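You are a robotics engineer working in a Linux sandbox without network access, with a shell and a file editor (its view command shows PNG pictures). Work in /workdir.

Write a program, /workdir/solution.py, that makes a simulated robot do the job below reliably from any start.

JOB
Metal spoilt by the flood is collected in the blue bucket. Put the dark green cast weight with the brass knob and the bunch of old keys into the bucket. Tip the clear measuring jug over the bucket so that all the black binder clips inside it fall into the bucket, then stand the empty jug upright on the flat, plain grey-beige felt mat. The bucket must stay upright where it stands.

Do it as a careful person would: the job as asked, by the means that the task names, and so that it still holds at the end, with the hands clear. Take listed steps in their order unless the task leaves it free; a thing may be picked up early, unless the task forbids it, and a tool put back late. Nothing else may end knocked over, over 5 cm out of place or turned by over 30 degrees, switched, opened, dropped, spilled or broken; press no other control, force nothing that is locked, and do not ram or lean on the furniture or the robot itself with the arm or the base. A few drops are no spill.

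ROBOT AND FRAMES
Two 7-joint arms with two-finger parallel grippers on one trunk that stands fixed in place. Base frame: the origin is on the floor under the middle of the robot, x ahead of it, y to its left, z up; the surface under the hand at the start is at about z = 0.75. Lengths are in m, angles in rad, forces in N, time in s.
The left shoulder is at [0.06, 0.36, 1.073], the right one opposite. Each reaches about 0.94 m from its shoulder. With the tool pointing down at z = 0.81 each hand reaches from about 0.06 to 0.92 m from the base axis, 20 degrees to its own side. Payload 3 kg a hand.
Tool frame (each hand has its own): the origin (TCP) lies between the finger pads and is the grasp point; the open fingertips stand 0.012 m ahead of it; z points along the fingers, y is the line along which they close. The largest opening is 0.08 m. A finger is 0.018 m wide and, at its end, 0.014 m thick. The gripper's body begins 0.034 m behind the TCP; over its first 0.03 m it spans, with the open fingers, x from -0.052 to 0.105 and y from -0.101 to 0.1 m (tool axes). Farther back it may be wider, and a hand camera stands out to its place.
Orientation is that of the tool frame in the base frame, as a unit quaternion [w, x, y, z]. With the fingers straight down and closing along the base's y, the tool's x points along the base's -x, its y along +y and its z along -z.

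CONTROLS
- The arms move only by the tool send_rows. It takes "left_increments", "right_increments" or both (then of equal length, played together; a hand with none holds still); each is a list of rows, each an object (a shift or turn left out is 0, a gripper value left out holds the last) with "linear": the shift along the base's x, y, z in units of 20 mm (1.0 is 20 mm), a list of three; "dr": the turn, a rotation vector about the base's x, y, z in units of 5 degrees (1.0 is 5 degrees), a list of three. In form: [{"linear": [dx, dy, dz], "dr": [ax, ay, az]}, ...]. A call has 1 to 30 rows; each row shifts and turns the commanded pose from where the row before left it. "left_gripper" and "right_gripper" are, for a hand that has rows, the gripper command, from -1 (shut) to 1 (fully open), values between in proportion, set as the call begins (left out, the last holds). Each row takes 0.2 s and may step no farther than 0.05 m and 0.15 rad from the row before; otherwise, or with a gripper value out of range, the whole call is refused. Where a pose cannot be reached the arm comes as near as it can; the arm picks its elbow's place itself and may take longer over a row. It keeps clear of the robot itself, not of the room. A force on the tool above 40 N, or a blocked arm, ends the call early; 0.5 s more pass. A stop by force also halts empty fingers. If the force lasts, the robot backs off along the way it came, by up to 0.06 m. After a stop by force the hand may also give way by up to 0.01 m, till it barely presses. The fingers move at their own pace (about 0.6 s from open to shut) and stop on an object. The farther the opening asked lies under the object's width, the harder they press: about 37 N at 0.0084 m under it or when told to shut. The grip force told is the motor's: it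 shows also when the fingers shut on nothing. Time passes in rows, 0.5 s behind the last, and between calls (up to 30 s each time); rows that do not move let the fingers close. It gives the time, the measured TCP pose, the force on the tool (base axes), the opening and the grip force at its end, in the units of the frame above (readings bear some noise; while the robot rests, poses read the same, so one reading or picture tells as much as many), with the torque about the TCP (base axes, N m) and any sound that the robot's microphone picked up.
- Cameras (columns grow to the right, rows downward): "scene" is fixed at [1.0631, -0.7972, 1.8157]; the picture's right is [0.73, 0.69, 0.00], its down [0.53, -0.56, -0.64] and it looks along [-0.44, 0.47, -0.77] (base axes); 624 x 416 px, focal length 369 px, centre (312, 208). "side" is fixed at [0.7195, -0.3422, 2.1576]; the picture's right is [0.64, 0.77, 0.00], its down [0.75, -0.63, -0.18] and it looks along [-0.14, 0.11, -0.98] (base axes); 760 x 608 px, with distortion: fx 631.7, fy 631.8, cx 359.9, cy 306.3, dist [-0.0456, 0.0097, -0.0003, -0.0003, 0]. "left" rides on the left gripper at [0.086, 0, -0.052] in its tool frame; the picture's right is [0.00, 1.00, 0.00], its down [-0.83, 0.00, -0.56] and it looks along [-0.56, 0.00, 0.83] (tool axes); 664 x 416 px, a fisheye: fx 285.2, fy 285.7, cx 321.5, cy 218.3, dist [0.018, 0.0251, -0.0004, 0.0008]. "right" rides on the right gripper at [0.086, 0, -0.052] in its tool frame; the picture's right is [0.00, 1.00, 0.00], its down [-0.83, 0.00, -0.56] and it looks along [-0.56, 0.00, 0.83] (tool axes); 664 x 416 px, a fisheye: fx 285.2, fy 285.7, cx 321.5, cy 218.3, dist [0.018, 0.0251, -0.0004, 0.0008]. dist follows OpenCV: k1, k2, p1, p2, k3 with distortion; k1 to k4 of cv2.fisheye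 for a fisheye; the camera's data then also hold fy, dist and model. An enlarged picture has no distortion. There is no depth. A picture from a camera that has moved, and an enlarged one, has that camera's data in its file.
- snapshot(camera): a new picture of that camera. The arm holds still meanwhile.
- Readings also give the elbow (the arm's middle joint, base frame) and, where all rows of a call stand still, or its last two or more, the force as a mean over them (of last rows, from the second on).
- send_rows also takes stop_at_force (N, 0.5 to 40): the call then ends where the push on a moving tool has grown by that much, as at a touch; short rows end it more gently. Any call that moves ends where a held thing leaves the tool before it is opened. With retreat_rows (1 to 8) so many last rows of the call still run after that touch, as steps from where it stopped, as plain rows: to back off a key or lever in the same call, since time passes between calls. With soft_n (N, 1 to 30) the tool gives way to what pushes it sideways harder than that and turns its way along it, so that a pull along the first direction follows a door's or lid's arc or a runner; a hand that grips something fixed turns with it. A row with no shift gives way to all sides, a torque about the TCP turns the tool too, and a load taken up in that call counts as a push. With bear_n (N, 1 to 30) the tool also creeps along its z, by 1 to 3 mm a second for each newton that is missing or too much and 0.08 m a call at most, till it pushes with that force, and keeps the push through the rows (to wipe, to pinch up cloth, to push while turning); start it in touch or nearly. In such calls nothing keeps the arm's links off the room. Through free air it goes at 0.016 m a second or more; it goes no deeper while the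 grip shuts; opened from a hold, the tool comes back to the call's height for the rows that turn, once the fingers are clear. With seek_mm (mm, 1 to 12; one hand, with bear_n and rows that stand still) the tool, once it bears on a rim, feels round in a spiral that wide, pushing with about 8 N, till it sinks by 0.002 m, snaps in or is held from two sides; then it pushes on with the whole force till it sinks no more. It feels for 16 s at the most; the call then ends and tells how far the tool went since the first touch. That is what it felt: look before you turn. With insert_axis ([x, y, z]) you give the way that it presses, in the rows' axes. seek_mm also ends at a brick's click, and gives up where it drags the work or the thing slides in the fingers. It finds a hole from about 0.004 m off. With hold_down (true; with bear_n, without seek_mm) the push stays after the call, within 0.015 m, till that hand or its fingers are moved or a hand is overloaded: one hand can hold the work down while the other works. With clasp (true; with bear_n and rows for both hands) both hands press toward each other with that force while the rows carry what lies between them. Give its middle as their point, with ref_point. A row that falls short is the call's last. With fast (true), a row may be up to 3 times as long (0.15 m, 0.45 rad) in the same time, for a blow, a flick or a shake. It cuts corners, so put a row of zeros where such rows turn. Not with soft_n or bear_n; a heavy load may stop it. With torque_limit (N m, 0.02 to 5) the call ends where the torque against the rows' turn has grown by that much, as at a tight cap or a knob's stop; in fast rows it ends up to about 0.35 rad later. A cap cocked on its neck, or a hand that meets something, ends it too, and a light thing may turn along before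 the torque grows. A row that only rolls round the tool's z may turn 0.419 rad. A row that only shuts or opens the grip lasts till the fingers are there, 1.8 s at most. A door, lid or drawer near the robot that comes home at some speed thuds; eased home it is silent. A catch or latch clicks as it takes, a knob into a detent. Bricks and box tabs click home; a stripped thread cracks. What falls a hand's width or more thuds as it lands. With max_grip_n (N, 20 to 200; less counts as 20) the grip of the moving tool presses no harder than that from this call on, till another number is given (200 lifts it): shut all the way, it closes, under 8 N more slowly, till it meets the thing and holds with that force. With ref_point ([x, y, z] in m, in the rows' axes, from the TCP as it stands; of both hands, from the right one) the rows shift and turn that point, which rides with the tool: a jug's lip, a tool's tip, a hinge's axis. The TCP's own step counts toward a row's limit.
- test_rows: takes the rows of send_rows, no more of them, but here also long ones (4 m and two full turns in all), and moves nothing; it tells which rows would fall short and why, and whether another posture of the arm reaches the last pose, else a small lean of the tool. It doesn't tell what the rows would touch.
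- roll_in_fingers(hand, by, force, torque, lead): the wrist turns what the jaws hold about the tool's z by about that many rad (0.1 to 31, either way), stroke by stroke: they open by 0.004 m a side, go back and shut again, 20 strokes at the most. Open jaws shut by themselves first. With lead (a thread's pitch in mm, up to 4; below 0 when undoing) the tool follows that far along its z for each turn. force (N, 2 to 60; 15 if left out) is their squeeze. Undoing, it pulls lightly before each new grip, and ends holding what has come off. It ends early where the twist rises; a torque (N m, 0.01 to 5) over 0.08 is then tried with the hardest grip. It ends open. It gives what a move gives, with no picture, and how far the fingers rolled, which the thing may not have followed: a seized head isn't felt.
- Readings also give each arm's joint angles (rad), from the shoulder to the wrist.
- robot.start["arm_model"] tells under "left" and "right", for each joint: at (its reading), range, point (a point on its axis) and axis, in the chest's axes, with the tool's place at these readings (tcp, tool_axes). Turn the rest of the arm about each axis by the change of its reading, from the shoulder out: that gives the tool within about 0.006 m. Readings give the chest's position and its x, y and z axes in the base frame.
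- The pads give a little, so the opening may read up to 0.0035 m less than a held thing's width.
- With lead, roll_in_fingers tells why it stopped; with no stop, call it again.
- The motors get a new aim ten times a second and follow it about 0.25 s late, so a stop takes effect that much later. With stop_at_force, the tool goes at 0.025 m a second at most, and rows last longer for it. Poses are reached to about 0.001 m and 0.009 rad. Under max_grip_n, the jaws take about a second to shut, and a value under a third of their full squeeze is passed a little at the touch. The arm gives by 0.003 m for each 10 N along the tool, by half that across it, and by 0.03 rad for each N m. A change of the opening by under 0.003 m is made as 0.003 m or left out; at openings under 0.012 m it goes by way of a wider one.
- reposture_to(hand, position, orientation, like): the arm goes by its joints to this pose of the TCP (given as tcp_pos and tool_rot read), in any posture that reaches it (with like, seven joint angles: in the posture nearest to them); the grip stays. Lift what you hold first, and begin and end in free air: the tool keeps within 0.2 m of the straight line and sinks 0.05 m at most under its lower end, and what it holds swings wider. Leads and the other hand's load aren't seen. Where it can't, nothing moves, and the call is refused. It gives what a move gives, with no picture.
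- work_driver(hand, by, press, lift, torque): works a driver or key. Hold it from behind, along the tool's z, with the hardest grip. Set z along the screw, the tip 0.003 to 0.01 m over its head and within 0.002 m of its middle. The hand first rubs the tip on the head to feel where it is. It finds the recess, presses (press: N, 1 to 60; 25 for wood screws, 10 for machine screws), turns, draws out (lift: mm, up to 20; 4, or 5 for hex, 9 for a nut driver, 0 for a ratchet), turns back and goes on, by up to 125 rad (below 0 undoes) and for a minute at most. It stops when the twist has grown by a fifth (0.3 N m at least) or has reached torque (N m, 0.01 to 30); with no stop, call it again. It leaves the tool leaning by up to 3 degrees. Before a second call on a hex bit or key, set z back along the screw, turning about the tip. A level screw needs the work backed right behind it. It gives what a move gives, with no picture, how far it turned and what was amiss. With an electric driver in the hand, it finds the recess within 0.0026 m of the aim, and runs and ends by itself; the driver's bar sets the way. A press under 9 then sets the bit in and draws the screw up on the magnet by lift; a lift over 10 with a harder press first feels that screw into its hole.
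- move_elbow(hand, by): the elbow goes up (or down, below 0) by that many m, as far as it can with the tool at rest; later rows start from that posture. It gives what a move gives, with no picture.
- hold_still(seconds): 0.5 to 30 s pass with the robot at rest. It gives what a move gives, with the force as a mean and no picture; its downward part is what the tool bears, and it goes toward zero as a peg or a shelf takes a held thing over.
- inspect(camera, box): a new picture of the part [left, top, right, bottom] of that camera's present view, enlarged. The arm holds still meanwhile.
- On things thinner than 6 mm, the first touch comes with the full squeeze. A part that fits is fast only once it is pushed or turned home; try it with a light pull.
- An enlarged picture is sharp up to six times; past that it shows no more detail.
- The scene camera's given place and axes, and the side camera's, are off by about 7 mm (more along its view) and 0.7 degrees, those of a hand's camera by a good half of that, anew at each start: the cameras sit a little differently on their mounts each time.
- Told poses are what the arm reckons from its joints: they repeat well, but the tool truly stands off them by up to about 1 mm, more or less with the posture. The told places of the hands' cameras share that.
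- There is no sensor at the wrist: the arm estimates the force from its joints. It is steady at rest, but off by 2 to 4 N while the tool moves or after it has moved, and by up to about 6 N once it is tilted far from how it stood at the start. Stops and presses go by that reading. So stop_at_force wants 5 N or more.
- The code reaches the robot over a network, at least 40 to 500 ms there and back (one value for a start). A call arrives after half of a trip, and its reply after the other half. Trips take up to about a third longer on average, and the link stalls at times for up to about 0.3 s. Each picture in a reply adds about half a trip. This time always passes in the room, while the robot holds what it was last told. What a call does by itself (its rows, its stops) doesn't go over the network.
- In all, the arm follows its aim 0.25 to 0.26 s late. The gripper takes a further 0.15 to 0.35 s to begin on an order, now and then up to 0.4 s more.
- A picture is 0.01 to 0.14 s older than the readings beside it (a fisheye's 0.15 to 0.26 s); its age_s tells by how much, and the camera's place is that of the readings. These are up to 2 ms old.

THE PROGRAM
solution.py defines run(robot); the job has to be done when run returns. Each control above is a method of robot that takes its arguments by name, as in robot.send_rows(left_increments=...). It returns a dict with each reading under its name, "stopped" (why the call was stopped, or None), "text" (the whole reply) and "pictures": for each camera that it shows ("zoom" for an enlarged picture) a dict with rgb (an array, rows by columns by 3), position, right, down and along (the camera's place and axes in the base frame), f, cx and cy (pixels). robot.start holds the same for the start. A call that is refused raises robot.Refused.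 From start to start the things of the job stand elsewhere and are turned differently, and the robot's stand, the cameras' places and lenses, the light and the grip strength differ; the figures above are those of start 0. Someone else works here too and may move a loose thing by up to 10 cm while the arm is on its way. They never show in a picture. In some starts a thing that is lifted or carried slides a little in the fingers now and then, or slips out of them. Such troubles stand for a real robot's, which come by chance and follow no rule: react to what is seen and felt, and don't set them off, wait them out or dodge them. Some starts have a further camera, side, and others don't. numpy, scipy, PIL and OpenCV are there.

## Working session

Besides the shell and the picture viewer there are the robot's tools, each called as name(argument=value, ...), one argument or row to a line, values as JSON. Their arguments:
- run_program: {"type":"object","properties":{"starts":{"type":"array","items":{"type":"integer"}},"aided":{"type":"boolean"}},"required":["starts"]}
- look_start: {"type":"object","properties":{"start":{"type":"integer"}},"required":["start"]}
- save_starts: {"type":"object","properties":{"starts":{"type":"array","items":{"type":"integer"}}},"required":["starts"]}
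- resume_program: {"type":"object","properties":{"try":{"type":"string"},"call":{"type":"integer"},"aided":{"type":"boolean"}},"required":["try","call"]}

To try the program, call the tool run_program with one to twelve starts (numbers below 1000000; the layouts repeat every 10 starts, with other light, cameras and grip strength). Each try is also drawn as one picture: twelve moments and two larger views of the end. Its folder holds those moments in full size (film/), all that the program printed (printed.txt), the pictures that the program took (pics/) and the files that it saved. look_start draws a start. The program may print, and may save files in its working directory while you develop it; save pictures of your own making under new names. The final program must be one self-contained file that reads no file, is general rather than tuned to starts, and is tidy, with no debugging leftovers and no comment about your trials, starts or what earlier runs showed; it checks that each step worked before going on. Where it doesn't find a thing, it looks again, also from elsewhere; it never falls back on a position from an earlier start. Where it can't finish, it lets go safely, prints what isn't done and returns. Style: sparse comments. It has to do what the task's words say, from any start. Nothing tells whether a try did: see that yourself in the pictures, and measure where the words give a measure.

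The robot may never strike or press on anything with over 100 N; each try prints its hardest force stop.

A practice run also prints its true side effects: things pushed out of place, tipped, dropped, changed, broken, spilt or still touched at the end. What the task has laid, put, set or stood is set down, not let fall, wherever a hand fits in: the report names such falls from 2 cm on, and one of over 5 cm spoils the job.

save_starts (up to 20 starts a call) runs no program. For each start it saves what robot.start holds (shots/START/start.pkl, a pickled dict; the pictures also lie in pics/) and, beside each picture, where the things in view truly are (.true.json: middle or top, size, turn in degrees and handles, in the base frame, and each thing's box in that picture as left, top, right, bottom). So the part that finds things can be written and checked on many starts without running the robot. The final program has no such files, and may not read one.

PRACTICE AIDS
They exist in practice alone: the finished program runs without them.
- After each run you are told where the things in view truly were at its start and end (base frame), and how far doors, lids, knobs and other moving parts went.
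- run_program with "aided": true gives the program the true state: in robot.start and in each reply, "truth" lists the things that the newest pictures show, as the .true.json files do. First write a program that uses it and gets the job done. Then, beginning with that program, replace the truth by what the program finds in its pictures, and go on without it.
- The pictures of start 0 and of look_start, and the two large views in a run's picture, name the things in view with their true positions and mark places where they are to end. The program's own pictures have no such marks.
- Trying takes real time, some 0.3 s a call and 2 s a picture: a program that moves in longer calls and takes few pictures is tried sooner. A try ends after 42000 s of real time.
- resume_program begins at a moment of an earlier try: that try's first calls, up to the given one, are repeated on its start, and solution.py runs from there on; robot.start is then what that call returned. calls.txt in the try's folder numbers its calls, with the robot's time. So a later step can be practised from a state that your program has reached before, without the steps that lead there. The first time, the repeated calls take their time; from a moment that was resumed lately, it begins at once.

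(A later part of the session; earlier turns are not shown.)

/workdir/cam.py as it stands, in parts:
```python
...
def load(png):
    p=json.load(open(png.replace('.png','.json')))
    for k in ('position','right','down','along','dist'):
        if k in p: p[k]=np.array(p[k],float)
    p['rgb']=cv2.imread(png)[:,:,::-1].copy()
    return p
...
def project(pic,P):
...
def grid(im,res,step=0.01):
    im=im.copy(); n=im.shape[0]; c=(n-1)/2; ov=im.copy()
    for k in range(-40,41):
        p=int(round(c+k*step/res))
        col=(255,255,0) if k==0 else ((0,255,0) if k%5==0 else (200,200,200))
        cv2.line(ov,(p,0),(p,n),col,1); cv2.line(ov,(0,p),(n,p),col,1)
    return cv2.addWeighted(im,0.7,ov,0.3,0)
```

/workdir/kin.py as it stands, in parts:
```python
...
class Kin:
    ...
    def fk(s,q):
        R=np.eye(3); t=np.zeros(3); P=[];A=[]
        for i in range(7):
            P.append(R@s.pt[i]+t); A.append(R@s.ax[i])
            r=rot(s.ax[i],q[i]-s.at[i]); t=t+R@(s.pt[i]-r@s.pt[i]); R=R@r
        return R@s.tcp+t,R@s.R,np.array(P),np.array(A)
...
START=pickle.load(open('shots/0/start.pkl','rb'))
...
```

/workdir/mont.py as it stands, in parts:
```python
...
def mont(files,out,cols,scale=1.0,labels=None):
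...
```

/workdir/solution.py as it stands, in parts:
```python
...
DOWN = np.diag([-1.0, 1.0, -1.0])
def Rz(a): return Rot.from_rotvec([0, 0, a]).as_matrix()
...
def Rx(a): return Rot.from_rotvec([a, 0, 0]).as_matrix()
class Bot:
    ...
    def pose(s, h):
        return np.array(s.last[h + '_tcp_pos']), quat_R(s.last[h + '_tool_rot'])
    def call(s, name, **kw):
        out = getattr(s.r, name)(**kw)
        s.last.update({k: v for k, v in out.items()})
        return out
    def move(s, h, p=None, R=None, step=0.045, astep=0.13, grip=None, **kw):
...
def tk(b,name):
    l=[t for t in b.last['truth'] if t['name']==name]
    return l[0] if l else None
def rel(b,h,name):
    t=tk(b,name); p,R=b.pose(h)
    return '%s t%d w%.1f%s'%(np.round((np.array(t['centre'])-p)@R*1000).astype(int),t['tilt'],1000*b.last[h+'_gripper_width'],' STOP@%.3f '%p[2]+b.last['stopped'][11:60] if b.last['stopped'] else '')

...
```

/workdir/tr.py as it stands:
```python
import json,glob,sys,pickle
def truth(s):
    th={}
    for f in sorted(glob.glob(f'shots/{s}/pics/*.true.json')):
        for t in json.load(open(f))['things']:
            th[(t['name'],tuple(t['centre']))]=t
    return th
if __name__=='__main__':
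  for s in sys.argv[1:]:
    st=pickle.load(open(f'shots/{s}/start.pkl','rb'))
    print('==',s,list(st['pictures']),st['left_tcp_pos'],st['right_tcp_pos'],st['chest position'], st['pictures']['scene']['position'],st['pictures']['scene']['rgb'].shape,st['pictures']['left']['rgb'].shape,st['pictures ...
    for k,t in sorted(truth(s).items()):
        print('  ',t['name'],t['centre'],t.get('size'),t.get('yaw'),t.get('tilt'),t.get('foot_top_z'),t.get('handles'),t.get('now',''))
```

run_program(
  starts=[0,11,13,17],
  aided=true,
)

```text
start 0: the program ran to its end; ended at 150 s after 104 calls; force stops 0; side effects: eraser was pushed out of place; picture: runs/010_start0/film.png
truly, at the start (base frame, m): bench weight middle [0.62, 0.373, 0.777], turned 7.0 degrees; bucket middle [0.608, 0.004, 0.882], turned -14.0 degrees; bunch of keys middle [0.722, 0.453, 0.753], turned -178.0 degrees; measuring jug middle [0.635, -0.292, 0.822], turned 180.0 degrees; binder clip middle [0.667, -0.292, 0.762], turned -90.0 degrees; binder clip middle [0.643, -0.292, 0.778], turned -90.0 degrees; pressing felt middle [0.544, -0.621, 0.752], turned 52.0 degrees; bucket handle middle [0.576, -0.125, 0.988], turned to 93.0 degrees (shut 93.0, open -93.0)
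truly, at the end (base frame, m): bench weight middle [0.596, 0.42, 0.777], turned 11.0 degrees; bucket middle [0.608, 0.004, 0.882], turned -14.0 degrees; bunch of keys middle [0.722, 0.453, 0.753], turned -178.0 degrees; measuring jug middle [0.61, -0.296, 0.822], turned 176.0 degrees; binder clip middle [0.644, -0.299, 0.762], turned -95.0 degrees; binder clip middle [0.614, -0.295, 0.774], turned -95.0 degrees; pressing felt middle [0.544, -0.621, 0.752], turned 52.0 degrees; bucket handle middle [0.576, -0.125, 0.988], turned to 93.0 degrees (shut 93.0, open -93.0); fanned book middle [0.904, -0.508, 0.865], turned -65.0 degrees
truly, parts that move: bucket handle turns from 93 (shut) to -93 (open) degrees: 93 at the start, 93 to 93 on the way, 93 at the end
bench 25s None [ 0  0 13] t0 w23.8 -> [ 0  1 13] t0 w23.8 7
bench 43s None [ 0  0 -5] t0 w55.1 -> [-15 -48 295] t0 w0.7 STOP@1.072 row 3 (left hand): the held thing left the tool;  5
bench 58s None [ 0  0 13] t0 w23.8 -> [ -1   0 267] t0 w0.0 STOP@1.044 row 4 (left hand): the held thing left the tool;  4
bench 74s None [ 0  0 -5] t0 w55.1 -> [  2  -1 289] t0 w2.9 STOP@1.066 row 5 (left hand): the held thing left the tool;  4
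measu 95s None [-56 -63  15] t2 w11.2 -> [-56 -62  13] t0 w10.1 7
measu 114s None [-57 -63  16] t2 w11.5 -> [-53 -66  14] t5 w11.2 7
measu 132s None [-57 -63  15] t2 w11.5 -> [-54 -66  13] t5 w11.2 7
measu 150s None [-57 -63  15] t2 w11.2 -> [-56 -60  13] t1 w9.7 7

start 11: the program ran to its end; ended at 165 s after 106 calls; force stops 0; side effects: none; picture: runs/010_start11/film.png
truly, at the start (base frame, m): bench weight middle [0.569, 0.41, 0.777], turned -114.0 degrees; bucket middle [0.694, 0.121, 0.882], turned 52.0 degrees; bunch of keys middle [0.787, 0.582, 0.753], turned -97.0 degrees; measuring jug middle [0.685, -0.168, 0.822], turned 180.0 degrees; binder clip middle [0.717, -0.168, 0.762], turned -90.0 degrees; binder clip middle [0.694, -0.168, 0.778], turned -90.0 degrees; pressing felt middle [0.685, -0.462, 0.752], turned 92.0 degrees
truly, at the end (base frame, m): bench weight middle [0.567, 0.411, 0.777], turned -115.0 degrees; bucket middle [0.694, 0.121, 0.882], turned 52.0 degrees; bunch of keys middle [0.787, 0.582, 0.753], turned -97.0 degrees; measuring jug middle [0.665, -0.177, 0.822], turned 170.0 degrees; binder clip middle [0.698, -0.185, 0.762], turned -100.0 degrees; binder clip middle [0.668, -0.177, 0.774], turned -100.0 degrees; pressing felt middle [0.685, -0.462, 0.752], turned 92.0 degrees; bucket handle middle [0.799, 0.039, 0.988], turned to 93.0 degrees (shut 93.0, open -93.0)
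truly, parts that move: bucket handle turns from 93 (shut) to -93 (open) degrees: 93 at the start, 93 to 93 on the way, 93 at the end
bench 16s None [ 0  0 12] t0 w54.8 -> [ 0 -1 43] t0 w0.0 STOP@0.820 row 1 (left hand): the held thing left the tool;  2
bench 38s None [ 0  0 -4] t0 w55.1 -> [ -2   0 102] t0 w0.0 STOP@0.879 row 5 (left hand): the held thing left the tool;  7
bench 59s None [ 0  1 14] t0 w23.7 -> [  3   3 201] t0 w0.0 STOP@0.978 row 3 (left hand): the held thing left the tool;  7
bench 82s None [ 1  0 -5] t0 w55.1 -> [ 0  1 15] t0 w23.3 STOP@0.792 row 7 (left hand): the held thing left the tool;  7
measu 108s None [-57 -63  16] t2 w10.7 -> [-56 -63  14] t2 w10.4 7
measu 126s None [-57 -63  14] t2 w10.7 -> [-57 -60  11] t1 w9.6 7
measu 145s None [-57 -63  15] t2 w11.1 -> [-56 -63  12] t2 w10.4 7
measu 164s None [-56 -63  15] t2 w10.7 -> [-56 -63  13] t2 w10.4 7

start 13: the program ran to its end; ended at 93 s after 62 calls; force stops 1, the hardest at 56 N; side effects: water jug tipped; water jug is still touched; picture: runs/010_start13/film.png
truly, at the start (base frame, m): bench weight middle [0.616, 0.447, 0.777], turned 99.0 degrees; bucket middle [0.714, 0.178, 0.882], turned 141.0 degrees; bunch of keys middle [0.792, 0.622, 0.753], turned 34.0 degrees; measuring jug middle [0.685, -0.116, 0.822], turned 180.0 degrees; binder clip middle [0.717, -0.116, 0.762], turned -90.0 degrees; binder clip middle [0.694, -0.116, 0.778], turned -90.0 degrees; pressing felt middle [0.706, -0.422, 0.752], turned -120.0 degrees
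truly, at the end (base frame, m): bench weight middle [0.591, 0.502, 0.777], turned 96.0 degrees; bucket middle [0.714, 0.178, 0.882], turned 141.0 degrees; bunch of keys middle [0.792, 0.622, 0.753], turned 34.0 degrees; measuring jug middle [0.622, -0.154, 0.838], turned -160.0 degrees; binder clip middle [0.585, -0.159, 0.775], turned -62.0 degrees; binder clip middle [0.6, -0.183, 0.797], turned -110.0 degrees; pressing felt middle [0.706, -0.422, 0.752], turned -120.0 degrees
truly, parts that move: bucket handle turns from 93 (shut) to -93 (open) degrees: 93 at the start, 93 to 93 on the way, 93 at the end
bench 15s None [ 0  0 13] t0 w54.9 -> [ 0 -1 43] t0 w19.7 STOP@0.820 row 1 (left hand): the held thing left the tool;  2
bench 32s None [ 0  0 -6] t0 w55.0 -> [-43  14 295] t0 w0.0 STOP@1.072 row 3 (left hand): the held thing left the tool;  5
bench 56s None [ 0  0 14] t0 w23.8 -> [ 0  0 14] t1 w23.7 7
bench 71s None [ 0  0 -5] t0 w55.0 -> [  1   0 296] t0 w0.0 STOP@1.073 row 5 (left hand): the held thing left the tool;  4
measu 93s None [-57 -63  16] t2 w11.8 -> [  3 -91  14] t55 w14.0 STOP@0.933 row 7 (right hand): the force on the tool passed  7
jug {'name': 'measuring jug', 'centre': [0.622, -0.154, 0.837], 'size': [0.173, 0.12, 0.145], 'yaw': -160.0, 'tilt': 65, 'foot_top_z': [0.72, 0.955], 'handles': [[0.595, -0.166, 0.912]]}

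start 17: the program ran to its end; ended at 168 s after 100 calls; force stops 0; side effects: none; picture: runs/010_start17/film.png
truly, at the start (base frame, m): bench weight middle [0.582, 0.324, 0.777], turned 74.0 degrees; bucket middle [0.632, 0.029, 0.882], turned 1.0 degrees; bunch of keys middle [0.822, 0.45, 0.753], turned -137.0 degrees; measuring jug middle [0.645, -0.23, 0.822], turned -180.0 degrees; binder clip middle [0.677, -0.23, 0.762], turned -90.0 degrees; binder clip middle [0.654, -0.23, 0.778], turned -90.0 degrees; pressing felt middle [0.595, -0.629, 0.752], turned 106.0 degrees; bucket handle middle [0.635, -0.104, 0.988], turned to 93.0 degrees (shut 93.0, open -93.0)
truly, at the end (base frame, m): bench weight middle [0.555, 0.392, 0.777], turned 73.0 degrees; bucket middle [0.632, 0.029, 0.882], turned 1.0 degrees; bunch of keys middle [0.822, 0.45, 0.753], turned -137.0 degrees; measuring jug middle [0.626, -0.232, 0.822], turned 175.0 degrees; binder clip middle [0.658, -0.235, 0.762], turned -95.0 degrees; binder clip middle [0.626, -0.232, 0.773], turned -95.0 degrees; pressing felt middle [0.595, -0.629, 0.752], turned 106.0 degrees; bucket handle middle [0.635, -0.104, 0.988], turned to 93.0 degrees (shut 93.0, open -93.0)
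truly, parts that move: bucket handle turns from 93 (shut) to -93 (open) degrees: 93 at the start, 93 to 93 on the way, 93 at the end
bench 18s None [ 0  0 12] t0 w54.9 -> [ 0  1 43] t0 w0.0 STOP@0.820 row 1 (left hand): the held thing left the tool;  2
bench 37s None [ 0 -1 -6] t0 w55.0 -> [ 20 -25 297] t0 w39.1 STOP@1.073 row 3 (left hand): the held thing left the tool;  5
bench 53s None [ 0 -1 12] t0 w54.9 -> [ 0 -3 43] t0 w0.0 STOP@0.820 row 1 (left hand): the held thing left the tool;  2
bench 77s None [ 0 -1 -5] t0 w55.0 -> [ 0  0 -4] t0 w55.0 7
measu 105s None [-55 -63  15] t2 w10.9 -> [-55 -64  14] t4 w10.8 7
measu 125s None [-56 -63  16] t2 w10.7 -> [-55 -64  15] t3 w10.7 7
measu 147s None [-57 -63  15] t2 w11.2 -> [-55 -65  14] t4 w10.9 7
measu 168s None [-56 -63  15] t2 w10.9 -> [-58 -60  13] t2 w9.7 7
```

```bash
cd /workdir
python3 - <<'E'
a=open('runs/009_start0/solution.py').read()
a=a[:a.index('def cyc')]+'''
def smooth(b,h,p,v):
    p0,_=b.pose(h); D=np.linalg.norm(p-p0); n=min(30,max(2,int(np.ceil(1.5*D/v/.2)))); s=np.linspace(0,1,n+1); s=np.diff(s*s*(3-2*s))
    return b.call('send_rows',**{h+'_increments':[{'linear':((p-p0)*x/.02).tolist()} for x in s]})
def cyc(b,h,name,p,R,v):
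    b.move(h,p+[0,0,.05],R,grip=1); b.move(h,p,R,step=.02)
    b.call('send_rows',**{h+'_increments':[{}]*3,h+'_gripper':-1}); s=[rel(b,h,name)]; t0=b.last['time_s']
    for dp in ([0,0,.3],[-.0,-.1,.3],[0,0,.3],[0,0,.02]):
        if b.last[h+'_gripper_width']<.002: break
        o=smooth(b,h,p+dp,v); r=rel(b,h,name)
        s.append(r+' f%.0f'%o[h+'_finger_force'])
        if o['stopped']: break
    else:
        b.move(h,p+[0,0,.001],R)
    print(v,'%.1fs'%(b.last['time_s']-t0),' | '.join(s).replace('(left hand): the held thing left the tool;',''))
    b.call('send_rows',**{h+'_increments':[{}],h+'_gripper':1}); b.move(h,b.pose(h)[0]-.05*R[:,2],R)
def run(robot):
    b = Bot(robot); d=np.radians; b.first=True
    for v in (.08,.24)*4:
        w=tk(b,'bench weight')
        b.move('left',[*w['centre'][:2],.9]); b.move('left',[*w['centre'][:2],.87])
        w=tk(b,'bench weight')
        if w is None or w['tilt']>5: print('weight',w); break
        y=(w['yaw']+90)%180-90
        cyc(b,'left','bench weight',np.array([*w['centre'][:2],.7955]),Rz(d(y))@DOWN,v)
'''
open('solution.py','w').write(a)
E
```

```text
(no output)
```

run_program(
  starts=[11,13,23,28],
  aided=true,
)

```text
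start 11: the program ran to its end; ended at 175 s after 88 calls; force stops 0; side effects: none; picture: runs/011_start11/film.png
truly, at the start (base frame, m): bench weight middle [0.569, 0.41, 0.777], turned -114.0 degrees; bucket middle [0.694, 0.121, 0.882], turned 52.0 degrees; bunch of keys middle [0.787, 0.582, 0.753], turned -97.0 degrees; measuring jug middle [0.685, -0.168, 0.822], turned 180.0 degrees; binder clip middle [0.717, -0.168, 0.762], turned -90.0 degrees; binder clip middle [0.694, -0.168, 0.778], turned -90.0 degrees; pressing felt middle [0.685, -0.462, 0.752], turned 92.0 degrees
truly, at the end (base frame, m): bench weight middle [0.569, 0.409, 0.777], turned -114.0 degrees; bucket middle [0.694, 0.121, 0.882], turned 52.0 degrees; bunch of keys middle [0.787, 0.582, 0.753], turned -97.0 degrees; measuring jug middle [0.685, -0.168, 0.822], turned 180.0 degrees; binder clip middle [0.717, -0.168, 0.762], turned -90.0 degrees; binder clip middle [0.694, -0.168, 0.778], turned -90.0 degrees; pressing felt middle [0.685, -0.462, 0.752], turned 92.0 degrees; eraser middle [0.62, 0.612, 0.756], turned -90.0 degrees; bucket handle middle [0.799, 0.039, 0.988], turned to 93.0 degrees (shut 93.0, open -93.0)
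truly, parts that move: bucket handle turns from 93 (shut) to -93 (open) degrees: 93 at the start, 93 to 93 on the way, 93 at the end
0.08 18.9s [ 0  0 19] t0 w23.7 | [-1  0 19] t0 w23.7 f37 | [ 0  0 19] t0 w23.7 f37 | [ 0  0 19] t0 w23.7 f37 | [ 0  0 19] t0 w23.7 f37
0.24 1.8s [ 0  0 18] t0 w23.3 | [  1   1 172] t0 w0.0 STOP@0.949 row 6   f29
0.08 19.0s [ 0  0 18] t0 w23.3 | [ 0  0 18] t0 w23.3 f37 | [ 0  1 18] t0 w23.3 f37 | [ 0  1 18] t0 w23.3 f37 | [ 0  0 19] t0 w23.3 f37
0.24 9.2s [ 0  0 18] t0 w23.3 | [ 1  0 18] t0 w23.3 f37 | [ 1  0 18] t0 w23.3 f37 | [ 0  1 18] t0 w23.3 f37 | [ 0  0 18] t0 w23.3 f37
0.08 19.0s [ 0  0 18] t0 w23.3 | [ 1  0 19] t0 w23.3 f37 | [ 0  0 18] t0 w23.3 f37 | [ 1  0 18] t0 w23.3 f37 | [ 1  0 18] t0 w23.3 f38
0.24 9.1s [ 0  0 19] t0 w23.7 | [ 0  0 19] t0 w23.7 f36 | [ 1  1 19] t0 w23.7 f37 | [ 0  1 19] t0 w23.7 f37 | [ 0  0 19] t0 w23.7 f37
0.08 19.1s [ 0  0 19] t0 w23.3 | [ 0  0 19] t0 w23.3 f37 | [ 0  0 19] t0 w23.3 f37 | [ 0  0 19] t0 w23.3 f37 | [ 0  0 18] t0 w23.3 f38
0.24 1.7s [-1  0 18] t0 w23.3 | [ -1  -1 162] t0 w0.0 STOP@0.939 row 5   f28

start 13: the program ran to its end; ended at 147 s after 81 calls; force stops 0; side effects: none; picture: runs/011_start13/film.png
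truly, at the start (base frame, m): bench weight middle [0.616, 0.447, 0.777], turned 99.0 degrees; bucket middle [0.714, 0.178, 0.882], turned 141.0 degrees; bunch of keys middle [0.792, 0.622, 0.753], turned 34.0 degrees; measuring jug middle [0.685, -0.116, 0.822], turned 180.0 degrees; binder clip middle [0.717, -0.116, 0.762], turned -90.0 degrees; binder clip middle [0.694, -0.116, 0.778], turned -90.0 degrees; pressing felt middle [0.706, -0.422, 0.752], turned -120.0 degrees
truly, at the end (base frame, m): bench weight middle [0.598, 0.442, 0.777], turned 103.0 degrees; bucket middle [0.714, 0.178, 0.882], turned 141.0 degrees; bunch of keys middle [0.792, 0.622, 0.753], turned 34.0 degrees; measuring jug middle [0.685, -0.116, 0.822], turned 180.0 degrees; binder clip middle [0.717, -0.116, 0.762], turned -90.0 degrees; binder clip middle [0.694, -0.116, 0.778], turned -90.0 degrees; pressing felt middle [0.706, -0.422, 0.752], turned -120.0 degrees; bucket handle middle [0.798, 0.281, 0.988], turned to 93.0 degrees (shut 93.0, open -93.0); eraser middle [0.62, 0.664, 0.756], turned -90.0 degrees; fanned book middle [1.03, 0.438, 0.853], turned -71.0 degrees
truly, parts that move: bucket handle turns from 93 (shut) to -93 (open) degrees: 93 at the start, 93 to 93 on the way, 93 at the end
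0.08 15.7s [ 0  0 18] t0 w23.5 | [ 0  0 19] t0 w23.5 f25 | [ 0  0 18] t0 w23.5 f25 | [ 0  0 18] t0 w23.5 f25 | [ -2  -2 111] t0 w0.0 STOP@0.888 row 19  f19
0.24 7.3s [ 0  0 18] t0 w23.5 | [ 0  0 17] t0 w23.5 f25 | [-1  0 17] t0 w23.5 f25 | [ 0  0 17] t0 w23.5 f25 | [ -1  -3 131] t0 w0.0 STOP@0.908 row 6   f19
0.08 18.5s [ 1  0 17] t0 w23.5 | [ 0  0 17] t0 w23.5 f25 | [ 0  0 18] t0 w23.5 f25 | [ 0  1 17] t0 w23.5 f25 | [ 1  0 17] t0 w23.5 f26
0.24 8.8s [ 0  1 18] t0 w23.5 | [ 0  0 18] t0 w23.5 f24 | [ 0  0 18] t0 w23.5 f25 | [ 0  1 18] t0 w23.5 f25 | [ 0  0 18] t0 w23.5 f24
0.08 4.7s [-1  0 19] t0 w23.5 | [  0 -18 248] t0 w0.0 STOP@1.025 row 20  f20
0.24 2.5s [ 0  0 18] t0 w23.5 | [  2   4 319] t0 w0.0 STOP@1.096 row 10  f20
0.08 15.1s [ 0  0 17] t0 w23.5 | [ 0  0 18] t0 w23.5 f25 | [ 0  0 18] t0 w23.5 f25 | [ 0  0 17] t0 w23.5 f26 | [  1   2 162] t0 w0.0 STOP@0.939 row 15  f20
0.24 1.4s [ 0  0 18] t0 w23.5 | [  1  -1 117] t0 w0.0 STOP@0.894 row 4   f17

start 23: the program ran to its end; ended at 171 s after 92 calls; force stops 0; side effects: none; picture: runs/011_start23/film.png
truly, at the start (base frame, m): bench weight middle [0.616, 0.447, 0.777], turned 99.0 degrees; bucket middle [0.714, 0.178, 0.882], turned 141.0 degrees; bunch of keys middle [0.792, 0.622, 0.753], turned 34.0 degrees; measuring jug middle [0.685, -0.116, 0.822], turned 180.0 degrees; binder clip middle [0.717, -0.116, 0.762], turned -90.0 degrees; binder clip middle [0.694, -0.116, 0.778], turned -90.0 degrees; pressing felt middle [0.706, -0.422, 0.752], turned -120.0 degrees
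truly, at the end (base frame, m): bench weight middle [0.622, 0.445, 0.777], turned 96.0 degrees; bucket middle [0.714, 0.178, 0.882], turned 141.0 degrees; bunch of keys middle [0.792, 0.622, 0.753], turned 34.0 degrees; measuring jug middle [0.685, -0.116, 0.822], turned 180.0 degrees; binder clip middle [0.717, -0.116, 0.762], turned -90.0 degrees; binder clip middle [0.694, -0.116, 0.778], turned -90.0 degrees; pressing felt middle [0.706, -0.422, 0.752], turned -120.0 degrees; eraser middle [0.62, 0.664, 0.756], turned -90.0 degrees; bucket handle middle [0.798, 0.281, 0.988], turned to 93.0 degrees (shut 93.0, open -93.0); fanned book middle [1.03, 0.438, 0.853], turned -71.0 degrees
truly, parts that move: bucket handle turns from 93 (shut) to -93 (open) degrees: 93 at the start, 93 to 93 on the way, 93 at the end
0.08 18.3s [ 0  1 18] t0 w23.7 | [ 0  0 18] t0 w23.7 f22 | [ 0  0 18] t0 w23.7 f22 | [ 0  0 18] t0 w23.7 f22 | [ 0  0 19] t0 w23.7 f22
0.24 8.8s [ 0  0 18] t0 w23.5 | [ 0  1 18] t0 w23.5 f22 | [-3  0 18] t3 w23.7 f22 | [-3  0 18] t3 w23.7 f22 | [-3  1 18] t3 w23.7 f22
0.08 18.3s [ 0  0 18] t0 w23.5 | [ 0  0 19] t0 w23.7 f22 | [ 0  0 18] t0 w23.7 f23 | [ 0  0 18] t0 w23.7 f22 | [-1  0 19] t0 w23.7 f22
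0.24 8.4s [ 0  1 18] t0 w23.7 | [-1  1 19] t1 w23.7 f22 | [ 0  2 19] t6 w23.5 f22 | [-1  2 19] t6 w23.4 f22 | [ 0  2 19] t6 w23.5 f22
0.08 18.2s [ 0  0 18] t0 w23.5 | [ 0  1 18] t0 w23.5 f22 | [ 1  0 18] t0 w23.5 f22 | [ 1  0 17] t0 w23.5 f22 | [ 0  1 19] t0 w23.7 f22
0.24 1.6s [ 0  0 18] t0 w23.7 | [  0  -1 173] t0 w0.0 STOP@0.950 row 6   f17
0.08 18.3s [ 0  0 18] t0 w23.5 | [ 0  0 18] t0 w23.5 f22 | [-1  0 18] t0 w23.5 f22 | [-1  1 18] t0 w23.5 f22 | [-1  1 18] t0 w23.5 f22
0.24 9.3s [ 0  1 18] t0 w23.5 | [ 0  1 18] t0 w23.5 f22 | [-1  0 18] t0 w23.5 f22 | [ 0  0 19] t0 w23.7 f22 | [-1  0 18] t0 w23.7 f22

start 28: the program ran to its end; ended at 180 s after 90 calls; force stops 0; side effects: none; picture: runs/011_start28/film.png
truly, at the start (base frame, m): bench weight middle [0.648, 0.522, 0.777], turned -33.0 degrees; bucket middle [0.711, 0.157, 0.882], turned 159.0 degrees; bunch of keys middle [0.789, 0.537, 0.753], turned 85.0 degrees; measuring jug middle [0.685, -0.112, 0.822], turned 180.0 degrees; binder clip middle [0.717, -0.112, 0.762], turned -90.0 degrees; binder clip middle [0.694, -0.112, 0.778], turned -90.0 degrees; pressing felt middle [0.654, -0.498, 0.752], turned 82.0 degrees; bucket handle middle [0.759, 0.281, 0.988], turned to 93.0 degrees (shut 93.0, open -93.0)
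truly, at the end (base frame, m): bench weight middle [0.647, 0.521, 0.777], turned -36.0 degrees; bucket middle [0.711, 0.157, 0.882], turned 159.0 degrees; bunch of keys middle [0.789, 0.537, 0.753], turned 85.0 degrees; measuring jug middle [0.685, -0.112, 0.822], turned 180.0 degrees; binder clip middle [0.717, -0.112, 0.762], turned -90.0 degrees; binder clip middle [0.694, -0.112, 0.778], turned -90.0 degrees; pressing felt middle [0.654, -0.498, 0.752], turned 82.0 degrees; eraser middle [0.62, 0.668, 0.756], turned -90.0 degrees; bucket handle middle [0.759, 0.281, 0.988], turned to 93.0 degrees (shut 93.0, open -93.0); fanned book middle [1.03, 0.338, 0.853], turned -71.0 degrees; toppled book middle [1.068, 0.525, 0.765], turned -174.0 degrees
truly, parts that move: bucket handle turns from 93 (shut) to -93 (open) degrees: 93 at the start, 93 to 93 on the way, 93 at the end
0.08 19.2s [ 0  1 18] t0 w23.5 | [ 0  0 18] t0 w23.5 f22 | [ 0  1 18] t0 w23.5 f22 | [ 0  1 18] t0 w23.5 f22 | [ 0  1 19] t0 w23.5 f22
0.24 2.3s [ 1  1 18] t0 w23.5 | [  0  -2 227] t0 w0.0 STOP@1.004 row 7   f15
0.08 19.2s [ 0  1 18] t0 w23.5 | [ 0  0 19] t0 w23.5 f22 | [ 0  0 18] t0 w23.5 f22 | [ 0  1 19] t0 w23.5 f23 | [ 0  0 18] t0 w23.5 f22
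0.24 9.6s [-1  0 18] t0 w23.5 | [-1  1 18] t1 w23.5 f22 | [ 0  1 18] t1 w23.5 f22 | [-1  0 19] t1 w23.5 f22 | [-1  0 18] t0 w23.5 f22
0.08 16.3s [ 1  1 18] t0 w23.5 | [ 0  1 18] t0 w23.5 f22 | [ 0  0 18] t0 w23.5 f22 | [ 1  1 18] t0 w23.5 f22 | [  0  -1 117] t0 w0.0 STOP@0.894 row 18  f17
0.24 9.4s [ 0  0 18] t0 w23.5 | [ 1  1 18] t1 w23.5 f23 | [ 1  1 18] t1 w23.5 f22 | [ 0  0 18] t1 w23.5 f22 | [ 0  1 18] t0 w23.6 f22
0.08 13.6s [-1  0 18] t0 w23.5 | [-1  1 19] t0 w23.5 f22 | [-1  0 18] t0 w23.5 f22 | [-1  0 18] t0 w23.5 f22 | [ -1  -3 304] t0 w0.0 STOP@1.081 row 4   f17
0.24 10.2s [-1  0 18] t0 w23.5 | [ 0  1 19] t1 w23.5 f22 | [ 0  1 18] t1 w23.5 f22 | [ 1  0 19] t1 w23.6 f22 | [ 1  0 19] t3 w23.5 f22
```

```bash
cd /workdir
python3 - <<'E'
a=open('runs/004_start0/solution.py').read()
a=a[:a.index('def run')]+'''
def run(robot):
    b = Bot(robot); d=np.radians; out=[]
    b.move('left',[0.35,0.6,1.25])
    C=robot.start['pictures']['side']['position']
    P=np.array([0.66,-0.25,1.3])
    for R,g in ((Rx(d(90))@DOWN,0),(Rx(d(90))@DOWN@Rz(d(90)),0),(DOWN,0)):
        b.move('right',P,R,grip=g); b.call('hold_still',seconds=.5)
        p,R=b.pose('right')
        o=zoom(b,'side',p-.04*R[:,2],.11); o2=zoom(b,'side',p-.17*R[:,2],.22); o3=zoom(b,'scene',p-.17*R[:,2],.22)
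        out.append((p,R,b.last['right_joint angles'],o['pictures']['zoom'],o2['pictures']['zoom'],o3['pictures']['zoom']))
    pickle.dump(out,open('hand.pkl','wb'))
'''
open('solution.py','w').write(a)
E
```

```text
(no output)
```

run_program(
  starts=[0],
  aided=true,
)

```text
start 0: the program ran to its end; ended at 19 s after 16 calls; force stops 0; side effects: none; picture: runs/012_start0/film.png
truly, at the start (base frame, m): bench weight middle [0.62, 0.373, 0.777], turned 7.0 degrees; bucket middle [0.608, 0.004, 0.882], turned -14.0 degrees; bunch of keys middle [0.722, 0.453, 0.753], turned -178.0 degrees; measuring jug middle [0.635, -0.292, 0.822], turned 180.0 degrees; binder clip middle [0.667, -0.292, 0.762], turned -90.0 degrees; binder clip middle [0.643, -0.292, 0.778], turned -90.0 degrees; pressing felt middle [0.544, -0.621, 0.752], turned 52.0 degrees; bucket handle middle [0.576, -0.125, 0.988], turned to 93.0 degrees (shut 93.0, open -93.0)
truly, at the end (base frame, m): bench weight middle [0.62, 0.373, 0.777], turned 7.0 degrees; bucket middle [0.608, 0.004, 0.882], turned -14.0 degrees; bunch of keys middle [0.722, 0.453, 0.753], turned -178.0 degrees; measuring jug middle [0.635, -0.292, 0.822], turned 180.0 degrees; binder clip middle [0.667, -0.292, 0.762], turned -90.0 degrees; binder clip middle [0.643, -0.292, 0.778], turned -90.0 degrees; pressing felt middle [0.544, -0.621, 0.752], turned 52.0 degrees; bucket handle middle [0.576, -0.125, 0.988], turned to 93.0 degrees (shut 93.0, open -93.0)
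truly, parts that move: bucket handle turns from 93 (shut) to -93 (open) degrees: 93 at the start, 93 to 93 on the way, 93 at the end
```

```bash
cd /workdir; ls runs/012_start0; cat > t3.py <<'E'
from cam import *; from mont import mont; import pickle,glob
from kin import *
D=pickle.load(open(glob.glob('runs/012_start0/**/hand.pkl',recursive=True)[0],'rb'))
def prect(pic,c,a,b,half,res):
    n=int(round(2*half/res)); g=(np.arange(n)-(n-1)/2)*res
    P=c+g[None,:,None]*a+g[:,None,None]*b
    uv=project(pic,P).astype(np.float32)
    return cv2.remap(pic['rgb'],uv[...,0],uv[...,1],cv2.INTER_CUBIC)
ims=[]
p,R,q,z,z2,z3=D[0]; ims.append(grid(prect(z,p-.05*R[:,2],R[:,0],R[:,2],.12,.0004),.0004))
p,R,q,z,z2,z3=D[1]; ims.append(grid(prect(z,p-.05*R[:,2],R[:,1],R[:,2],.12,.0004),.0004))
K=Kin(START,'right')
for k in (0,2):
    p,R,q,z,z2,z3=D[k]; x,Q,P,A=K.fk(q); W=P[4]; f=A[4]*np.sign(A[4]@(P[4]-P[3])); a6=A[5]; n=np.cross(a6,f)
    print(q,f,a6,n,W-p)
    if k==0: ims.append(grid(prect(z2,W-.09*a6,f,n,.2,.000667),.000667,.01))
    else: ims.append(grid(prect(z2,W,f,a6,.2,.000667),.000667,.01))
mont([i[:,:,::-1] for i in ims],'v/a.png',2)
E
python3 t3.py
```

```text
calls.txt
film
film.png
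hand.pkl
pics
printed.txt
solution.py
[-0.077, 0.175, -0.122, 1.714, 1.525, 1.763, -0.325] [ 0.93045964 -0.19276172 -0.31158911] [0.31823917 0.00368747 0.94800329] [ 0.18158976  0.98123866 -0.06477538] [-0.08355904 -0.20656448  0.02814178]
[0.328, 0.25, -0.183, 1.15, 0.045, 1.745, 0.152] [0.97247138 0.15529346 0.17373358] [-1.57536778e-01  9.87512774e-01 -8.28076891e-04] [ 0.17169272  0.02656415 -0.98479234] [-0.08672922 -0.01308682  0.20691026]
```

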